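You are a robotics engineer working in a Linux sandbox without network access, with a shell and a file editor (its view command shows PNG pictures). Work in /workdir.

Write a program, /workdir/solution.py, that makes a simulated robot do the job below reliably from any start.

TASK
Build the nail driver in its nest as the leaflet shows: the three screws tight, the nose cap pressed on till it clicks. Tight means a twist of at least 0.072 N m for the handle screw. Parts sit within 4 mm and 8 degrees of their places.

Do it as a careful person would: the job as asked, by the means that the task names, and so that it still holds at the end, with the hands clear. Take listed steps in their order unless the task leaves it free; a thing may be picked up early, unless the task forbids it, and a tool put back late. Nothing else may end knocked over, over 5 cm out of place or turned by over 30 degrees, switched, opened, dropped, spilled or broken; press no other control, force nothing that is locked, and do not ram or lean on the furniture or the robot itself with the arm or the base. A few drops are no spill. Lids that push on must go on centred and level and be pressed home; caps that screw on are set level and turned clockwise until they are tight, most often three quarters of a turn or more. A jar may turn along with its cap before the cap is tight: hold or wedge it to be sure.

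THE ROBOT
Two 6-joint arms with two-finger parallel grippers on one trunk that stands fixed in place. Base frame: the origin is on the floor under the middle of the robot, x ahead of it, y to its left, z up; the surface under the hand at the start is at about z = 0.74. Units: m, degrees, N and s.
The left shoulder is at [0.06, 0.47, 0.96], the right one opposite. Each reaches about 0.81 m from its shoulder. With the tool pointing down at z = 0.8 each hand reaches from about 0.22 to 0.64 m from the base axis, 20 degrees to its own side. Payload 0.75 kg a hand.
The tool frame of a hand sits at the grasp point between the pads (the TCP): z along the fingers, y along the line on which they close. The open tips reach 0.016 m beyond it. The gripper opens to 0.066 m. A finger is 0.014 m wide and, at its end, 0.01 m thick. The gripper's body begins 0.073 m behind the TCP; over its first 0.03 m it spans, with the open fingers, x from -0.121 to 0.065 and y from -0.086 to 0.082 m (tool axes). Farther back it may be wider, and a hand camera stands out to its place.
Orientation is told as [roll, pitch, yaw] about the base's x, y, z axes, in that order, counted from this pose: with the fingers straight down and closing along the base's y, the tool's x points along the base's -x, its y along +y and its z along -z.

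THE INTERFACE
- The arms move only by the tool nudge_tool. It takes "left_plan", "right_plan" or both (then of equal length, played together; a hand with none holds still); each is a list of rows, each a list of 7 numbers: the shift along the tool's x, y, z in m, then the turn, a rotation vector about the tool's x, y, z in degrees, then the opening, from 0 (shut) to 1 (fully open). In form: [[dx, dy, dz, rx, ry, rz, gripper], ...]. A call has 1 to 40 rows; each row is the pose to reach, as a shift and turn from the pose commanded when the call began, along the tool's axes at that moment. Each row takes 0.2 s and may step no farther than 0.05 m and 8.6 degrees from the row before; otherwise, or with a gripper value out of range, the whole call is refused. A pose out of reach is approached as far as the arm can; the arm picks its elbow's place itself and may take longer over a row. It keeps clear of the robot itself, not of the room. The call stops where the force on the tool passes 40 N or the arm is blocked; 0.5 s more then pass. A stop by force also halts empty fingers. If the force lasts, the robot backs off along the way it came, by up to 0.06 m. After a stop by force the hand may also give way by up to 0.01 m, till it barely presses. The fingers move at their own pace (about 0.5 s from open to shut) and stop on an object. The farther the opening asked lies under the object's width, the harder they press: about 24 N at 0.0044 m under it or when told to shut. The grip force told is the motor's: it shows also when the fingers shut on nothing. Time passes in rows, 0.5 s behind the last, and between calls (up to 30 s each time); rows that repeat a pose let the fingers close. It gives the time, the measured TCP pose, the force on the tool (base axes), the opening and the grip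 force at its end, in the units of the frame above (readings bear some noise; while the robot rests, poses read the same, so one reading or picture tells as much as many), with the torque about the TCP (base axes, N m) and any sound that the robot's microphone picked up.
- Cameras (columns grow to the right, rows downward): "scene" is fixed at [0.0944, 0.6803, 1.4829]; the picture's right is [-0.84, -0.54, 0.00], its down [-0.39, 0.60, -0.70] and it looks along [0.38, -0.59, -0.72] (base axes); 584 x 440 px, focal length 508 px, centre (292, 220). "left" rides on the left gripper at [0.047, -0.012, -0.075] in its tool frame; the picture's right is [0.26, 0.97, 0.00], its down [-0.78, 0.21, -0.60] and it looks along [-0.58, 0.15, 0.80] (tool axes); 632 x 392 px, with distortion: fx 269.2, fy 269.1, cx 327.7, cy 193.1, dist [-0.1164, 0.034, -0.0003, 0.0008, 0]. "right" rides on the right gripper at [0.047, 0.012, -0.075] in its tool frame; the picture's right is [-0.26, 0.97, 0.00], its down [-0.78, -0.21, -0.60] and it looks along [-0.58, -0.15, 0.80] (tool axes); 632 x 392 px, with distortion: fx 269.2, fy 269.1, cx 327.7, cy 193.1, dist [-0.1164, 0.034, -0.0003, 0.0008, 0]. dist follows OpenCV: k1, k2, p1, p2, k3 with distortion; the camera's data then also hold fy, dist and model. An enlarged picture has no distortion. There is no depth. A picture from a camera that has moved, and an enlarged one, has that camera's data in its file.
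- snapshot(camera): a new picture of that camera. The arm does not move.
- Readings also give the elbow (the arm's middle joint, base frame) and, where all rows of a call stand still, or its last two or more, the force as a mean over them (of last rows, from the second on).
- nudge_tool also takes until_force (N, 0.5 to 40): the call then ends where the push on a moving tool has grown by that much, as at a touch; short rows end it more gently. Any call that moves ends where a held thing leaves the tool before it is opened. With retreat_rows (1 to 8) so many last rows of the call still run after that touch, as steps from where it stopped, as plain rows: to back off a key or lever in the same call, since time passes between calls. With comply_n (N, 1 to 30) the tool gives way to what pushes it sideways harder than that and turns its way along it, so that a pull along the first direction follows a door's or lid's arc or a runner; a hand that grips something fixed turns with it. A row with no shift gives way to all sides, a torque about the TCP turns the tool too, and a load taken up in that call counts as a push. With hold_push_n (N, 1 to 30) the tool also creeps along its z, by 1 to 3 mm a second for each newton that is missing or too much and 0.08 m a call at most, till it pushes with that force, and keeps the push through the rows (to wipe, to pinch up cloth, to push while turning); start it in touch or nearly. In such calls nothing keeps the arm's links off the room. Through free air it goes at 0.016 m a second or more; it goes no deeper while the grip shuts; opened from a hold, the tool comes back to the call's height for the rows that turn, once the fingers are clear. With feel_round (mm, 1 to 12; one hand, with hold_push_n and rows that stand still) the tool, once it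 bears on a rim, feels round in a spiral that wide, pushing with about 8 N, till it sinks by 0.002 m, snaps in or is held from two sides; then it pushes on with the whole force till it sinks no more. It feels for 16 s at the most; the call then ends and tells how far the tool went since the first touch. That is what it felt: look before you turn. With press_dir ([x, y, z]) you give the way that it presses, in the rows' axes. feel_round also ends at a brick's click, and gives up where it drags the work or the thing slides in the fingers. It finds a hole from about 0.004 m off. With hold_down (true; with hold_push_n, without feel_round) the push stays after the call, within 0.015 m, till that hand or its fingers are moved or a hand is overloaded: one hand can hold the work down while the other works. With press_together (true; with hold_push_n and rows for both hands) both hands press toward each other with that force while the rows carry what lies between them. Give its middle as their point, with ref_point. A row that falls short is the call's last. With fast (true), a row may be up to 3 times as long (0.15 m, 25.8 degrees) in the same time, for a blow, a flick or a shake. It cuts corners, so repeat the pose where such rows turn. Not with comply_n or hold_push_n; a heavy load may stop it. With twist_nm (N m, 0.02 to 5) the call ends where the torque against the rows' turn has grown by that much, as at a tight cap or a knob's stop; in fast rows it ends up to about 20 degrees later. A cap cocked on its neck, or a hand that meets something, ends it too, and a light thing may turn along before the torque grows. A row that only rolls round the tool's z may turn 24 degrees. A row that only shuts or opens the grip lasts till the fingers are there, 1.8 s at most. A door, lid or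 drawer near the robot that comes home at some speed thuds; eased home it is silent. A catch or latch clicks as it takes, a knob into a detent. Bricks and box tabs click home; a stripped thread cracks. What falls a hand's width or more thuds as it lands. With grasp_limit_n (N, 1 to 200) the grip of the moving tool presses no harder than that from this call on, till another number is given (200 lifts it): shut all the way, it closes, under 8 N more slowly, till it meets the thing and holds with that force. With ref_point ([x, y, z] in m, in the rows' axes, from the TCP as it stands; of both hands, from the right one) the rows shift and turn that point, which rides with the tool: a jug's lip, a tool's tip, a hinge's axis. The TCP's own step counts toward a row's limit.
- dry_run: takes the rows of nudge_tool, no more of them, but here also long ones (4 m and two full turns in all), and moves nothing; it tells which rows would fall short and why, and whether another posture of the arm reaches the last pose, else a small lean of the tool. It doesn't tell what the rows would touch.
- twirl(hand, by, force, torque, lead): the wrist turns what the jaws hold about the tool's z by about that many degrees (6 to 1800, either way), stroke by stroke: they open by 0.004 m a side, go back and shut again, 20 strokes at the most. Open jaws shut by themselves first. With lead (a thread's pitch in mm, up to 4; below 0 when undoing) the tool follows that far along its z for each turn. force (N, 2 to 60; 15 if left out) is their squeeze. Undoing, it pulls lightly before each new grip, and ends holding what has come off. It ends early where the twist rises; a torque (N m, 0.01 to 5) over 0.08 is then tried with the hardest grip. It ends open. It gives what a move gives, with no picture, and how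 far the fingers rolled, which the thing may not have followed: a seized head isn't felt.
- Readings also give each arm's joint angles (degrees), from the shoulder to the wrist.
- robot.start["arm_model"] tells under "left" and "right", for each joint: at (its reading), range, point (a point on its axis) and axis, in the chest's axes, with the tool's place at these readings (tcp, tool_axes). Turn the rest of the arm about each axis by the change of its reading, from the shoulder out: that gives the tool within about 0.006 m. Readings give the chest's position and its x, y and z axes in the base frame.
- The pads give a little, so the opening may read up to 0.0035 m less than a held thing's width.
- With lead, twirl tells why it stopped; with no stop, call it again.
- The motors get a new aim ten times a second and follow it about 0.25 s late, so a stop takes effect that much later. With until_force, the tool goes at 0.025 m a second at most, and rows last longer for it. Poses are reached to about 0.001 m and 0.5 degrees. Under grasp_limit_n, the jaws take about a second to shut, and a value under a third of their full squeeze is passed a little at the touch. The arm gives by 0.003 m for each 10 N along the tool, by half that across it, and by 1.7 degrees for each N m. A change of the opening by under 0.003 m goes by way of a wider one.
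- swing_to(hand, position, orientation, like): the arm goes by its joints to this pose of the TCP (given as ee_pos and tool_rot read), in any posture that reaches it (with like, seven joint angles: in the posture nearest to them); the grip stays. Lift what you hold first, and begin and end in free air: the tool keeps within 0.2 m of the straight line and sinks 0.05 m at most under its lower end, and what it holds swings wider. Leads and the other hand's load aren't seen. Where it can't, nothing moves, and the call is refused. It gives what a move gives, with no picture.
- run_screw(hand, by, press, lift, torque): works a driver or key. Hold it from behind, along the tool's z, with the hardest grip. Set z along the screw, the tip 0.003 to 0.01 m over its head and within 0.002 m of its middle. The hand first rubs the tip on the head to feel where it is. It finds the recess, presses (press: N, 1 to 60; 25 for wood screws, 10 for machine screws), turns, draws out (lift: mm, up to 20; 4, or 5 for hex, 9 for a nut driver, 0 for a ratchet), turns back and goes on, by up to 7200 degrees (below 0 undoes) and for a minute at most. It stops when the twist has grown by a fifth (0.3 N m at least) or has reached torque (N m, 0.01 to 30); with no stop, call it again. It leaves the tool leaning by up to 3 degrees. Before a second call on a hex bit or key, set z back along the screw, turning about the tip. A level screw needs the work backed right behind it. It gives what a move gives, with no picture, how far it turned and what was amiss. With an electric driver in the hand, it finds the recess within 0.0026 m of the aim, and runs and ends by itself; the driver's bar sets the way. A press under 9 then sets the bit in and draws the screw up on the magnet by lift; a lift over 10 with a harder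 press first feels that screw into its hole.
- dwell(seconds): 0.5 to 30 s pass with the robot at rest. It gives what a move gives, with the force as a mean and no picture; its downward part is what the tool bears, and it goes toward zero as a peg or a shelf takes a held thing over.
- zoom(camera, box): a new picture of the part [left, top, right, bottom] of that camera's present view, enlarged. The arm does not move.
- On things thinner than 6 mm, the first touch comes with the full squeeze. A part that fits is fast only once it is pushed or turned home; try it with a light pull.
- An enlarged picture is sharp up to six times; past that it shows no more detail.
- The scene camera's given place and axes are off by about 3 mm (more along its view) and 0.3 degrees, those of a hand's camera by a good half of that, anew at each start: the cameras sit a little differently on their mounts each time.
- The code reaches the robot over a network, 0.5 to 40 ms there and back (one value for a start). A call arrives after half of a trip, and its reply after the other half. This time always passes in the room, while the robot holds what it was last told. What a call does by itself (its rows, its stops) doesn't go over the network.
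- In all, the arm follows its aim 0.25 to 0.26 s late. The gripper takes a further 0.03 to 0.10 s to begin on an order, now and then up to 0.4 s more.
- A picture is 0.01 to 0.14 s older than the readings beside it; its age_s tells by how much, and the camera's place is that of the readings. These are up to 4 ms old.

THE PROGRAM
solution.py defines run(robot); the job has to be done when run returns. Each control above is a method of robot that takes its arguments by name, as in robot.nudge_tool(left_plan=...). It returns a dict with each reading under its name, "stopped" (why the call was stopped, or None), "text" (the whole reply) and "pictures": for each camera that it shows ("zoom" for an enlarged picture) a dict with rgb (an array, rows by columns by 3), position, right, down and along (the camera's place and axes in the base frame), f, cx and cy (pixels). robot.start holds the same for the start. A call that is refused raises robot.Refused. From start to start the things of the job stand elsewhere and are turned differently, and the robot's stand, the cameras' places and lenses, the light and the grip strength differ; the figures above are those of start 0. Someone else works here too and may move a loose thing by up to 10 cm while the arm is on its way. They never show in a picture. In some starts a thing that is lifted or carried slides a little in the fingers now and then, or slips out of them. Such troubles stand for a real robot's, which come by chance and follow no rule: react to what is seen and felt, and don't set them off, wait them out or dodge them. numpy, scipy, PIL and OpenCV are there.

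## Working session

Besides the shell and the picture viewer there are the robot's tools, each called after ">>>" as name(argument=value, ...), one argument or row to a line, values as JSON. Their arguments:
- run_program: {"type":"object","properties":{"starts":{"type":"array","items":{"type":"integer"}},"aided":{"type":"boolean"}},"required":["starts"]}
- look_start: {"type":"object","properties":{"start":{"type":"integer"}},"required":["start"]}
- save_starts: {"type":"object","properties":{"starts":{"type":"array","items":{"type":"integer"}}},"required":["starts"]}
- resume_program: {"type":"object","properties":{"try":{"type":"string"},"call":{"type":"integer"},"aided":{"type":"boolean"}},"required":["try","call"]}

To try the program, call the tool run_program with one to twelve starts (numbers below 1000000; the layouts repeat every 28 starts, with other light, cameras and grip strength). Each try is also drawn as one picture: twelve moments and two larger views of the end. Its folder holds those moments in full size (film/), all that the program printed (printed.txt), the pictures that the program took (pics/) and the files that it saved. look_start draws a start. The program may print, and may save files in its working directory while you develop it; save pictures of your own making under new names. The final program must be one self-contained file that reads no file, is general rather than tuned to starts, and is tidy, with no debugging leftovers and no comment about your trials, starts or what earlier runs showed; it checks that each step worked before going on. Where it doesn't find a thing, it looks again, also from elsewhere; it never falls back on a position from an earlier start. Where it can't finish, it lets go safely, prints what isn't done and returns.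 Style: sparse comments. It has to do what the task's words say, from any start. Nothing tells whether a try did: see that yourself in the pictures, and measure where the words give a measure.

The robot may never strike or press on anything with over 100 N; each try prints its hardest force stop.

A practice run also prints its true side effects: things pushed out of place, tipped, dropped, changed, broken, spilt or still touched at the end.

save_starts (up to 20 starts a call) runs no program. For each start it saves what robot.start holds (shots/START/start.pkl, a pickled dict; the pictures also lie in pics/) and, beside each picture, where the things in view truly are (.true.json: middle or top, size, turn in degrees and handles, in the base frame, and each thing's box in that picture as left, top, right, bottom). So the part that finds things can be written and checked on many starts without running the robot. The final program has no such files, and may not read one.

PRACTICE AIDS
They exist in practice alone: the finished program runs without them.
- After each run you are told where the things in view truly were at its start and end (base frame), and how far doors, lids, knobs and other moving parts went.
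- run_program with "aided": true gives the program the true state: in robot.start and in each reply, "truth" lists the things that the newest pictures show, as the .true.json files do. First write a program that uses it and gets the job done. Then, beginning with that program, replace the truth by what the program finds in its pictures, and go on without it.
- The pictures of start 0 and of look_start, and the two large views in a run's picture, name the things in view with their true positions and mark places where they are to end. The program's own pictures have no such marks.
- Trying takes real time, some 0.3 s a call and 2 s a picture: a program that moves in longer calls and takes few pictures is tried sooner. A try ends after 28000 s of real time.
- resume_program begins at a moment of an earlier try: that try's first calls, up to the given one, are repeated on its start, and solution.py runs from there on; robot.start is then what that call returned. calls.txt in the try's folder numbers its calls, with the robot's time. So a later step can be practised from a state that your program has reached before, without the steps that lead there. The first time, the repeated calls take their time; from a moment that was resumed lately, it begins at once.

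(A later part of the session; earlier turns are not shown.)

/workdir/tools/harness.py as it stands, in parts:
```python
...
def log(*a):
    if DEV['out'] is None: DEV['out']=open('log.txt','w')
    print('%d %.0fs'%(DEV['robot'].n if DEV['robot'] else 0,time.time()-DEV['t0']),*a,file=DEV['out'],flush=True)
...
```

```bash
cd /workdir; cat > tools/sum.py <<'E'
import sys,re,glob
for d in sys.argv[1:]:
    out=[];steps=0;al=0
    for l in open(d+'/log.txt'):
        w=l.split()
        if len(w)<3 or not w[0].isdigit():
            if re.match(r'\w*(Error|Failed|Refused|Lost)|solution.Failed|.*\.(Failed|Refused)',l): out.append('!!'+l.strip()[:70])
            continue
        k=w[2];r=' '.join(w[3:])
        if k=='step': steps+=1
        elif k=='STOP': out.append('slip' if 'left the tool' in l else 'F40' if 'force' in l[:150] else 'stop')
        elif k=='TRUTH' and not r.startswith('['):
            m=re.match(r'(.*?) (True|False|None) (True|False|None|np.\S+) (.*)',r)
            if m: out.append('%s(%d%s%s %s)'%(m[1].replace(' spring','S').replace(' half',''),steps,'' if m[2]=='True' else ' arr'+m[2],'' if m[3]=='True' else ' there'+m[3],re.sub(r' y\S+','',m[4]).replace(' ','').replace('t',' t')));steps=0
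        elif k=='ASIDE': out.append('aside:'+r.split(' (')[0].rsplit(' ',1)[0].replace(' spring','S'))
        elif k=='LOST': out.append('LOST:'+r.split(' [')[0].replace(' spring','S'))
        elif k=='FOUND' and r!='[]': out.append('missing'+r)
        elif k=='peck': out.append('p')
        elif k=='press' and w[3]=='10': out.append('P')
        elif k=='snap': out.append('snap'+w[3])
        elif k=='UNDONE': out.append('END@%s %s %s'%(w[0],w[1],'OK' if r=='[]' else 'undone'))
    c=[]
    for o in out:
        if c and c[-1][0]==o: c[-1][1]+=1
        else: c.append([o,1])
    print(d.split('start')[1]+':',' '.join(o+('*%d'%n if n>1 else '') for o,n in c))
E
python3 tools/sum.py runs/035_*
```

```text
100: aside:screw LOST:screw aside:screw pegged(2 T[8,8,0] t0) tube(1 T[0,1,0] t90) buffer(4 T[-1,0,-1] t90) ram(2 T[-1,1,0] t90) ramS(3 T[4,1,-1] t90) aside:buttonS LOST:buttonS aside:buttonS stop*11 LOST:buttonS stop*7 !!Refused: it found no way there; nothing moved END@432 1120s undone
103: aside:screw pegged(1 T[-5,-5,0] t0) tube(1 T[0,0,0] t90) buffer(3 T[-1,0,0] t90) ram(25 arrFalse thereFalse T[-5,1,0] t90) ram(2 T[1,0,0] t90) LOST:ramS*2 stop*42 !!Refused: it found no way there; nothing moved END@615 1693s undone
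105: missing['screw'] pegged(1 T[1,-3,0] t0) tube(1 T[-1,0,0] t90) aside:buffer buffer(3 T[-1,0,0] t90) F40*7 ram(7 T[1,1,0] t90) aside:ramS stop*7 !!Refused: it found no way there; nothing moved*2 stop !!Refused: it found no way there; nothing moved END@426 1079s undone
84: missing['screw'] aside:screw*2 LOST:screw pegged(1 T[2,1,0] t0) tube(1 T[-1,1,0] t90) buffer(3 T[0,1,-1] t90) slip LOST:ram ram(4 T[2,0,0] t90) F40*6 ramS(22 thereFalse T[3,1,5] t103) slip LOST:ramS aside:ramS inf !!<run_path>.Failed: the ram spring is out of reach END@880 2118s undone
85: missing['screw', 'screw'] aside:screw*2 pegged(1 T[-1,-1,0] t0) tube(2 T[0,1,0] t90) buffer(3 T[-1,1,-1] t90) F40*2 !!Refused: it found no way there; nothing moved END@413 1117s undone
86: aside:screw F40 pegged(2 T[-2,1,0] t0) tube(1 T[-1,0,0] t90) buffer(3 T[-1,1,0] t90) F40*3 ram(14 thereFalse T[0,-5,10] t98) slip LOST:ram aside:ram inf !!<run_path>.Failed: the ram is out of reach END@376 1193s undone
88: aside:screw F40 pegged(2 T[-1,-3,0] t0) tube(1 T[-1,0,0] t90) buffer(3 T[-1,0,0] t90) ram(2 T[-2,0,0] t90) F40*3 stop*18 !!Refused: it found no way there; nothing moved stop END@411 1155s undone
89: aside:screw*2 pegged(1 T[1,2,0] t0) tube(1 T[0,0,0] t90) buffer(3 T[0,0,-1] t90) ram(2 T[1,1,0] t90) F40*21 ramS(16 T[2,1,-1] t90) F40 LOST:buttonS F40*3 buttonS(2 T[16,0,-3] t90) button(29 T[-1,-1,0] t0) F40*7 drilled(5 T[0,0,1] t0) screw(2 T[0,-1,4] t0) screw(2 T[0,0,4] t0)*2 p*14 !!<run_path>.Failed: a screw would not tighten END@1244 2908s undone
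91: aside:screw pegged(1 T[5,-2,0] t0) tube(1 T[0,2,0] t90) buffer(3 T[-1,1,0] t90) ram(2 T[1,0,0] t90) F40*2 stop*10 !!Refused: it found no way there; nothing moved F40 END@404 1105s undone
93: aside:screw*2 LOST:screw aside:screw F40*2 pegged(3 T[-1,-1,0] t0) tube(1 T[-1,-1,0] t90) buffer(3 T[-1,0,0] t90) LOST:ram ram(4 T[0,0,0] t90) F40 !!Refused: row 2 steps farther than a row can; nothing moved END@439 1251s undone
95: aside:screw*2 pegged(1 T[2,-4,0] t0) tube(2 T[0,0,0] t90) buffer(3 T[-1,0,0] t90) ram(2 T[-3,1,0] t90) ramS(27 arrFalse thereFalse T[-3,5,10] t110) F40*13 ramS(33 arrFalse thereFalse T[-5,0,5] t138) stop LOST:ramS aside:ramS inf !!<run_path>.Failed: the ram spring is out of reach END@789 2227s undone
97: aside:screw*2 pegged(1 T[5,-1,0] t0) tube(1 T[0,0,0] t90) buffer(3 T[-1,1,-1] t90) F40 ram(13 T[-1,0,-14] t91) F40 stop*30 !!Refused: it found no way there; nothing moved END@456 1334s undone
```

```bash
cd /workdir; cat > tools/seg.sh <<'E'
#!/bin/sh
# seg.sh RUNDIR FROMCALL TOCALL [width]
awk -v a=$2 -v b=$3 '$1+0>=a && $1+0<=b && $2~/^[0-9]+s$/' $1/log.txt | sed 's/ [0-9]*s / /; s/  */ /g; s/\[ /[/g; s/ \]/]/g; s/stopped in row/row/; s/np.float64//g; s/array//g' | cut -c1-${4:-150}
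E
chmod +x tools/seg.sh; tools/seg.sh runs/035_start85 318 413; grep -B3 -A12 Traceback runs/035_start85/log.txt | grep -v "\^\|~~" | cut -c1-150 | head -24; tail -12 runs/035_start85/log.txt | head -1; grep -m1 -A8 "STOP None" runs/035_start100/log.txt | cut -c1-300
```

```text
321 align [-1.1 1.24 1.74] [0.94 0.96] [-0. 0.05 -0.1 0.06 0.13 0.08]
326 align [0.36 0.78 0.02] [0.88 0.88] [0.01 -0.01 -0.03 0.04 -0.93 -0.07]
329 step 0 [0.86 0.16 0.72] high -0.9 -0.5 [0.94 0.91] [-0.13 -0.09 0.25 -0. 1.35 0.06] T[1, 1, 6] t89 y-8.0
332 step 0 [-0.66 -0.02 1.62] high -1.9 -1.4 [0.87 0.8] [0.15 0.02 -0.08 -0.04 1.77 0.01] T[-1, 0, 5] t90 y1.0
335 step 0 [-0.41 0.05 0.79] high -1.2 -0.4 [0.8 0.93] [-0.16 0.03 -0.21 -0.05 -2.8 -0.08] T[-1, 0, 2] t92 y14.0
340 check buffer 0 [0.97 0.77] [0.87] [-0.31 -0.37 -0.28 0.14 0.93 0.5] T[-1, 1, -1] t90 y0.0
341 TRUTH buffer True True T[-1, 1, -1] t90 y0.0
341 CHECKPOINT ram
341 PLAN ram ('right', 0.08, 6, 0.0, ([-0.09, -0.09, -0.99]), ([-0.09, 0. , -1.]))
343 sight ram 0.55 [-1.48 0.46 0.12 -0. -0.03 0.21]
349 pick miss [-0.85 -0.44 -0.37] width 17.0
351 lifted [0.95] [-0.69 -0.2 1.74 -0.17 -2.29 -0.29]
355 over left [0.78 0.57] [0.43 0.25 -1.61 0.1 2.19 -0.58]
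360 align [-1.28 0.02 0.12] [0.85 0.6] [-0.19 0.26 -0.78 -0.64 -2.36 -0.31]
366 align [-0.13 -0.51 -0.21] [0.75 0.47] [-0.05 -0.11 0.14 -0.14 1.43 0.24]
369 step 0 [0.42 1.12 -3.55] high 3.3 3.8 [0.64 0.92] [0.24 0.15 -0.31 -0. -0.57 -0.39] T[-5, 0, 3] t88 y-39.0
370 STOP row 25 (right hand): the force on the tool passed its limit at 40 N (the readings are from after the stop); the commanded pose is now the mea
373 step 1 [0.7 -0.1 -4.16] high 3.6 4.8 [0.77 0.76] [0.54 0.18 -0.02 -0.03 -1.67 -0.37] T[-6, 1, 4] t88 y-60.0
376 step 2 [2.28 0.14 -4.1] high 4.0 4.3 [0.73 0.8] [0.12 0.1 -0.18 0.24 0.38 0.12] T[-8, 1, 4] t87 y-59.0
384 align [0.49 -1.66 -1.81] [0.75 0.61] [-0.16 -0.33 0.51 -0.27 0.36 0.39]
391 align [0.72 -1.3 -0.48] [0.8 0.59] [-0.01 -0.06 0.13 -0.07 -0.78 -0.22]
396 align [0.78 1.03 -0.7] [0.74 0.57] [-0.06 -0.06 0.15 -0.1 -0.16 0.18]
403 align [0.46 -0.33 -0.8] [0.81 0.54] [-0.04 -0.09 0.28 -0.09 -0.41 -0.06]
406 step 0 [1.38 -0.51 -1.96] high -0.1 4.1 [0.83 0.86] [-0.89 0.12 0.99 0.29 -4.13 -0.83] T[-6, 1, 4] t86 y-59.0
407 STOP row 17 (right hand): the force on the tool passed its limit at 40 N (the readings are from after the stop); the commanded pose is now the mea
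408 Traceback (most recent call last):
413 UNDONE ['the ram is not in its place', 'the ram spring is not in its place', 'the button spring is not in its place', 'the button is not in its pl
413 FINAL pegged half T[0, 0, 0] t0 y-90.0
413 FINAL tube T[-1, -1, 0] t90 y-2.0
413 FINAL buffer T[-1, 0, -1] t90 y0.0
413 FINAL ram T[-6, 1, 4] t86 y-59.0
413 FINAL ram spring T[192, 76, -6] t90 y179.0
413 FINAL button spring T[323, 113, -11] t90 y-1.0
413 FINAL button T[-109, -96, -16] t0 y161.0
413 FINAL drilled half T[-304, 227, -22] t0 y-37.0
413 FINAL screw T[20, -64, -10] t0 y-73.0
413 FINAL screw T[143, -86, -10] t0 y-73.0
413 FINAL screw T[127, 1, -10] t0 y-73.0
413 FINAL cap T[78, 133, -4] t90 y0.0
chest axes: [[1.0, 0.0, 0.0], [0.0, 1.0, 0.0], [0.0, 0.0, 1.0]]
stops so far: 2, the hardest at 40 N
stopped in row 17 (right hand): the force on the tool passed its limit at 40 N (the readings are from after the stop); the commanded pose is now the m
408 1105s Traceback (most recent call last):
  File "solution.py", line 2042, in run
    try: B.build()
  File "solution.py", line 1922, in build
    self.persist(part, lambda: self.fit(part))
  File "solution.py", line 1831, in persist
    if step():
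  File "solution.py", line 1922, in <lambda>
    self.persist(part, lambda: self.fit(part))
413 1117s FINAL pegged half T[0, 0, 0] t0 y-90.0
385 1064s STOP None ngles: [59.0, 15.8, 0.0, 130.6, -37.1, 47.1, -47.2]
right_elbow: [0.133, -0.353, 1.2318]
right hand out of reach, approached as far as the arm can: row 2 (row 2: the arm would meet the robot's body; short by 0.011 m and 0.0 degrees)
right joints allow a turn about the tool's z of: [220.0, 0.0]
chest position: [-0.0001, 0.0004, 0.9596]
chest axes: [[1.0, 0.0, 0.0], [0.0, 1.0, 0.0], [0.0, 0.0, 1.0]]
387 1066s STOP None angles: [59.0, 15.8, 0.0, 130.6, -36.8, 46.9, -47.6]
right_elbow: [0.133, -0.353, 1.2318]
right hand out of reach, approached as far as the arm can: row 2 (row 2: the arm would meet the robot's body; short by 0.01 m and 0.0 degrees)
```

```bash
cd /workdir; tools/seg.sh runs/035_start91 287 335; echo; tools/seg.sh runs/035_start100 341 412 | awk '!/STOP/ || c++<2'; echo;  tools/seg.sh runs/035_start103 430 520 | awk '!/STOP/ || c++<2'
```

```text
287 step 2 [1.19 -0.82 -6.7] high 1.5 11.9 [0.72 0.85] [0.31 -0.22 -2.87 -0.19 17.08 0.09] T[-1, 2, 5] t86 y-9.0
295 align [-35.9 26.68 2.05] [0.7 0.] [0.05 -0.02 -0.02 -0.03 3.94 -0.02]
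302 align [-43.91 32.18 -1.11] [0.74 0.] [0.12 0.01 -0.03 0.01 3.61 0.01]
309 align [-49.77 36.78 -3.33] [0.81 0.] [-0.12 -0.01 -0.07 -0.01 -3.87 0.01]
316 align [-42.35 31.36 3.05] [0.71 0.] [0.13 0.02 -0. 0.05 3.62 0.03]
323 align [-50.63 36.82 -0.18] [0.73 0.] [-0.02 0. -0.06 -0. -2.06 -0.01]
324 STOP None t_elbow: [0.2339, -0.2211, 1.0053]
327 step 0 [-50.41 38.19 3.36] high -4.5 -2.2 [0.74 0.] [-0.07 0. -0.01 0. -1.85 -0.01] T[52, -37, 7] t64 y-48.0
328 STOP None ow: [0.2345, -0.2253, 1.0061]
331 step 0 [-50.33 38.68 -8.51] high 8.4 8.6 [0.85 0.] [0.07 -0.02 -0.06 -0.04 3.76 -0.02] T[51, -38, 6] t63 y-48.0
332 STOP None ow: [0.2335, -0.2197, 1.0092]
335 step 1 [-49.61 38.89 -8.88] high 7.8 10.0 [0.75 0.] [-0.21 -0.06 -0.17 -0.17 -3.22 -0.17] T[51, -38, 7] t63 y-48.0

341 TRUTH ram spring True True T[4, 1, -1] t90 y-178.0
341 CHECKPOINT button_spring
341 PLAN button spring None
341 ASIDE button spring 2.7 ('right', ([388.32, -4.21, -1.6]))
344 sight button spring 0.24 [2.91 1.06 -1.7 0.1 -0.35 0.27]
344 LOST button spring [([0.479, -0.177, 0.753], 90, 3.0)]
344 FIND button spring [469.32 -164.75 752.5]
354 PLAN button spring None
354 ASIDE button spring 3.1 ('right', ([453.84, -79.88, -1.6]))
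356 sight button spring 0.73 [-1.01 1.08 2.2 0.13 0.14 -0.14]
364 pick miss [-1.83 -0.75 -0.8] width 7.8
366 lifted [0.5] [0.17 -0.09 -0.28 -0. -7.67 -0.08]
368 set down [0.56] [-0.08 -0.05 0.08 0. 4.01 -0.04]
372 set down [0.63 -1.03 1.19]
374 TRUTH [([0.282, -0.289, 0.769], 83, 5.0)]
374 FIND button spring [278.62 -280.98 744.4]
381 inspect button spring [278.62 -280.98 744.4] 4 0.80 1.0
381 PLAN button spring ('right', 2.69, 6, 2.8, ([0.42, 0. , -0.91]), ([0.42, 0.09, -0.9]))
384 sight button spring 0.85 [-0.38 -0.11 -0.01 -0. 0. 0.19]
385 STOP None ngles: [59.0, 15.8, 0.0, 130.6, -37.1, 47.1, -47.2]
387 STOP None angles: [59.0, 15.8, 0.0, 130.6, -36.8, 46.9, -47.6]
408 pick miss [-3.18 -21.62 -36.14] width 0.0
410 LOST button spring [([0.281, -0.289, 0.744], 90, 32.0)]
410 FIND button spring [278.9 -282.11 744.4]

434 check ram 0 [0.95 0.63] [0.79 0.58 0.61 0.6 0.52 0.41 0.16 0.15] [0.78 -0.84 0.18 0.17 0.79 -0.08] T[1, 0, 0] t90 y0.0
435 TRUTH ram True True T[1, 0, 0] t90 y0.0
435 CHECKPOINT ram_spring
435 PLAN ram spring ('right', 0.22, 6, 0.9, ([0., 0., -1.]), ([0., 0., -1.]))
437 sight ram spring 0.50 [-0.04 -1.3 0.79 -0.04 -0.05 0.26]
440 pick miss [0.24 -0.07 0.78] width 21.6
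442 LOST ram spring [([0.552, -0.27, 0.757], 90, -3.0)]
442 FIND ram spring [555.34 -276.73 757.]
452 PLAN ram spring ('right', 0.22, 6, 0.9, ([0., 0., -1.]), ([0., 0., -1.]))
454 sight ram spring 0.49 [-0.49 -0.06 0.34 0.09 -0.03 0.07]
459 pick miss [0.03 -0.54 1.24] width 21.6
461 LOST ram spring [([0.551, -0.27, 0.757], 90, -3.0)]
461 FIND ram spring [552.45 -277.13 757.]
468 inspect ram spring [552.45 -277.13 757.] 4 0.76 1.0
468 PLAN ram spring ('right', 0.22, 6, 0.9, ([0., 0., -1.]), ([0., 0., -1.]))
471 sight ram spring 0.69 [0. -3.21 -0.03 -0.02 0. 5.32]
477 pick miss [-0.42 -0.24 -0.1] width 16.7
479 lifted [0.65] [-0.15 0.04 0.1 0.04 3.87 0.31]
483 over left [0.7 0.8] [0.41 0.02 -0.92 0.01 -3.53 -0.32]
489 align [0.13 0.57 1.11] [0.6 0.69] [-0.08 -0.01 -0.1 -0.01 1.67 -0.1]
492 step 0 [-1.75 0.39 -0.12] high -4.8 5.0 [0.68 0.54] [-0.38 -0.03 -0.92 -0.02 15.35 0.02] T[-1, 0, 13] t88 y-7.0
495 step 1 [-2.05 -1.33 -0.31] high -8.0 8.6 [0.6 0.73] [-0.08 0.12 -1.53 0.15 24.8 0.01] T[-3, 2, 15] t73 y-47.0
496 STOP None .2, 70.2, 0.0, 29.9, -21.5, 103.8, 142.5]
499 step 2 [-29.49 22.15 -0.87] high 0.3 1.5 [0.5 0.] [-0.03 -0.03 -0.24 0.06 -8.28 0.13] T[26, -22, 13] t77 y-40.0
500 STOP None 2, 0.0, 29.9, -21.8, 103.9, 142.7]
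503 step 0 [-29.64 21.91 -13.1] high 11.3 14.9 [0.78 0.] [-0.12 0.01 -0.11 0.02 3.83 0.01] T[25, -21, 12] t77 y-39.0
507 step 1 [-30.32 22.56 -12.68] high 10.9 14.4 [0.77 0.] [-0.04 -0.02 -0.23 0.04 0.38 0.08] T[26, -22, 12] t78 y-35.0
511 step 2 [-32.55 26.89 -11.83] high 10.3 13.3 [0.68 0.] [-0.18 0.03 -0.05 0.16 0.81 0.14] T[28, -26, 12] t77 y-37.0
```

```bash
cd /workdir; wc -l src/*.py tools/*.py
```

```text
    89 src/a_geom.py
   149 src/b_shape.py
   167 src/c_view.py
   232 src/d_arm.py
   162 src/e_parts.py
   293 src/f_bench.py
   199 src/g_survey.py
   129 src/h_search.py
    60 src/i_plan.py
   222 src/j_hands.py
    76 src/k_driver.py
    25 src/kin0.py
   188 src/m_job.py
    54 tools/dev.py
     4 tools/ed.py
    73 tools/harness.py
    21 tools/kin.py
    32 tools/lay.py
    14 tools/lint.py
     9 tools/main_dev.py
    14 tools/mont.py
    29 tools/sdev.py
    26 tools/sum.py
    11 tools/vdev.py
    36 tools/viz.py
  2314 total
```

```bash
cd /workdir; cat src/m_job.py
```

```text
# ---------------------------------------------------------------- the job

class Builder(Driving):
    """Follows the leaflet."""

    def footprint(self):
        """Points on the table plan that the work will cover."""
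        half, tube = self.parts[:2]
        points = [apply(half.home, half.points), apply(tube.home, tube.points), apply(shift(35) @ self.cap.home, self.cap.points)]
        return cKDTree(apply(self.nest.pose, np.vstack(points))[:, :2])

    def stopover(self, part, goal):
        """A free and level place for a part on its way to a goal, and the move that takes it there."""
        terrain, work, options = self.terrain(part), self.footprint(), []
        for _ in range(1500):
            xy = self.nest.middle[:2] + self.random.normal(size=2) * (0.11, 0.16)
            ground = terrain.at(terrain.exact, xy)
            if ground > TABLE + MM and part.name != 'screw':
                continue
            pose = placed(part.shape, xy, TABLE + PLATE * (ground > TABLE + MM), turn(Z, self.random.uniform(0, 360)))
            points = apply(pose, part.points)
            room = (points[::4, None] + circle((0, 0, 0), 0.014, n=8)).reshape(-1, 3)
            if (np.ptp(terrain.at(terrain.exact, room)) < MM and terrain.at(terrain.wide, room).max() < TABLE + PLATE + MM
                    and self.on_table(room - 0.02 * X).all() and work.query(points[:, :2])[0].min() > 0.038):
                legs = (part.spares, part.pose, [pose]), (part.grasps, pose, [goal])
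                far = 2 * norm(xy - part.middle[:2]) + 2 * norm(xy - goal[:2, 3])
                options.append((far + sum(ranked(self.arms, part, *leg)[0][0] for leg in legs), pose))
            if len(options) > 100:
                break
        for cost, pose in sorted(options, key=lambda o: o[0])[:12]:
            move = np.isfinite(cost) and plan(self.arms, part, part.spares, [pose], terrain)
            if move and move.places[0].lift == 0:
                return cost, pose, move
        return np.inf, None, None

    def put_aside(self, part, goal):
        cost, pose, move = self.stopover(part, goal)
        log('ASIDE', part.name, '%.1f' % cost, move and (move.arm.name, apply(inv(self.nest.pose) @ pose, part.shape.middle) / MM))
        if move is None:
            raise Failed('the %s is out of reach' % part.name)
        self.pick(part, move)
        self.set_down(part, move, pose)
        log('TRUTH', tr(part))
        self.find(part, part.middle)

    def persist(self, part, step, tries=6):
        """Repeats a step with a part until it says that it has worked."""
        for _ in range(tries):
            try:
                if part.pose is None:
                    self.find(part, self.nest.middle)
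                if step():
                    return
            except Lost:
                log('LOST', part.name, tr(part))
                self.find(part, self.active.pose[:3, 3] if part.pose is None else part.middle)
        raise Failed('the %s would not go into its place' % part.name)

    def clear_away(self, screw):
        if self.footprint().query(apply(screw.pose, screw.points)[:, :2])[0].min() > 0.024:
            return True
        self.put_aside(screw, self.nest.pose @ screw.home)
        return False

    def assign_holes(self):
        screws = [s for s in self.screws if not s.fitted]
        homes = min(itertools.permutations(s.home for s in screws), key=lambda homes: sum(
            min(ranked(self.arms, s, s.grasps, s.pose, [self.nest.pose @ home])[0][0], 10)
            for s, home in zip(screws, homes) if s.pose is not None))
        for screw, home in zip(screws, homes):
            screw.home = home

    def snap(self, arm, route, anchors, way):
        """Slides the held cap over the tube's end and pushes harder and harder, until it clicks."""
        for _ in range(4):
            if self.insert(arm, route, anchors, way):
                for force in range(6, 34, 4):
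                    reply = arm.push(unit(-force * way - 1.5 * Z), force, 0.6)
                    self.view(self.watcher or arm, arm.pose[None, :3, 3], 60)
                    log('snap', force, reply['stopped'], said(reply), off(arm.held), off(self.parts[0]), off(self.parts[1]), apply(inv(self.parts[0].pose), (arm.pose @ arm.hold)[:3, 3]) / MM)
                    if 'click' in reply['text']:
                        return
                    if reply['stopped']:
                        break
                arm.go(raised(arm.pose, 30, way))
        raise Failed('the cap would not click on')

    def verify(self, part, anchors, arms):
        """Looks at a part that was just let go; tells whether it is in its place, and notes where else it is."""
        if part.name == 'screw':
            heights = [h for h in (self.rise(arm, part) for arm in arms) if h is not None]
            part.pose = raised(part.pose, np.mean(heights)) if heights else part.pose
            return bool(heights) or None
        seen = self.check([self.view(arm, apply(part.pose, part.shape.corners), 35) for arm in arms], part, anchors)
        if seen is None:
            return None
        if self.astray(part, seen):
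            part.pose = seen
            return False
        if part is self.halves[0]:
            part.pose = rested(part.shape, part.pose, seen)
        return True

    def fit(self, part):
        """Takes a part to its place in the work; tells whether it is there."""
        half, tube = self.parts[:2]
        base = self.nest if part is half else half
        goal, way, anchors = base.pose @ part.home, Z, [self.nest] + [half] * (part is not half)
        if part is self.cap:
            way, anchors = half.pose[:3, 0], [half, tube]
        move = plan(self.arms, part, part.grasps, [goal], self.terrain(part))
        log('PLAN', part.name, move and (move.arm.name, round(float(move.cost), 2), move.pick.gap, round(float(move.places[0].lift), 1), move.pick.tool[2, :3], move.places[0].tool[2, :3]))
        if move is None:
            self.put_aside(part, goal)
            return False
        arm, place = move.arm, move.places[0]
        self.pick(part, move)
        route = [raised(raised(goal @ place.spin, x, base.pose[:3, 0]), max(z, place.lift)) for x, z in part.route]
        tools = [T @ inv(arm.hold) for T in (raised(route[0], 8 if way is Z else 25), route[-1], raised(route[0], 35))]
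        self.travel(arm, tools[0])
        with self.watching(arm, apply(route[0], part.lead) + np.outer((2, 8), Z * MM), tools):
            arrived = (self.snap if part is self.cap else self.insert)(arm, route, anchors, way)
            self.release(arm, goal)
            there = self.verify(part, anchors, [a for a in (self.watcher, arm) if a])
        for choice in (100, 6, 6):
            if there is None and self.shoot(arm, part.middle, 0.2, choice):
                there = self.verify(part, anchors, [arm])
        log('TRUTH', part.name, arrived, there, off(part))
        part.fitted = bool(there) or part is self.cap
        if there is None and not part.fitted:
            raise Lost(part)
        return part.fitted

    def build(self):
        self.first_look()
        log('FOUND', [t.name for t in self.things if t.pose is None])
        checkpoint(self, 'looked')
        self.assign_holes()
        for screw in self.screws:
            self.persist(screw, lambda: self.clear_away(screw))
        for part in self.parts[:8]:
            checkpoint(self, part.name.replace(' ', '_'))
            self.persist(part, lambda: self.fit(part))
        self.close_up()
        for k, screw in enumerate(self.screws):
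            checkpoint(self, 'screw%d' % k)
            self.assign_holes()
            self.persist(screw, lambda: self.fit(screw))
        checkpoint(self, 'driver')
        self.persist(self.driver, self.drive)
        checkpoint(self, 'cap')
        self.persist(self.cap, lambda: self.fit(self.cap))

    def close_up(self):
        """From here on the two halves are one thing, and hide what is inside."""
        half = self.halves[0]
        half.shape, half.relief = CLOSED, (None, [])
        for part in self.parts[2:6] + self.halves[1:]:
            part.pose = None

    def leave(self):
        """Puts down what is still held, and takes the hands away."""
        for arm in self.arms:
            part = arm.held
            if part is self.driver:
                self.put_back(arm)
            elif part:
                self.lay_down(arm)
        if self.active:
            self.park(self.active)

    def lay_down(self, arm):
        """Lowers the held part, as it is, onto the nearest free place."""
        part, terrain, pose = arm.held, self.terrain(), arm.pose @ arm.hold
        for step in sorted(self.random.normal(size=(600, 2)) * 0.12, key=norm):
            spot = placed(part.shape, pose[:2, 3] + step, TABLE, frame(pose[:3, :3]))
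            points, tool = apply(spot, part.points), spot @ inv(arm.hold)
            if (terrain.at(terrain.wide, points).max() < TABLE + MM and self.on_table(points - 0.02 * X).all()
                    and arm.reaches(tool, 3) and terrain.body_lift(arm, tool) < 0):
                self.travel(arm, raised(tool, 20))
                arm.go(tool, step=0.004, free=False)
                return self.release(arm, spot)

    def undone(self):
        steps = ['the %s is not in its place' % p.name for p in self.parts[:-1] if not p.fitted]
        steps += ['a screw is not tight' for screw in self.screws if not screw.tight]
        return steps + ['the screwdriver is not in its block'] * (self.driver.pose is None)
```

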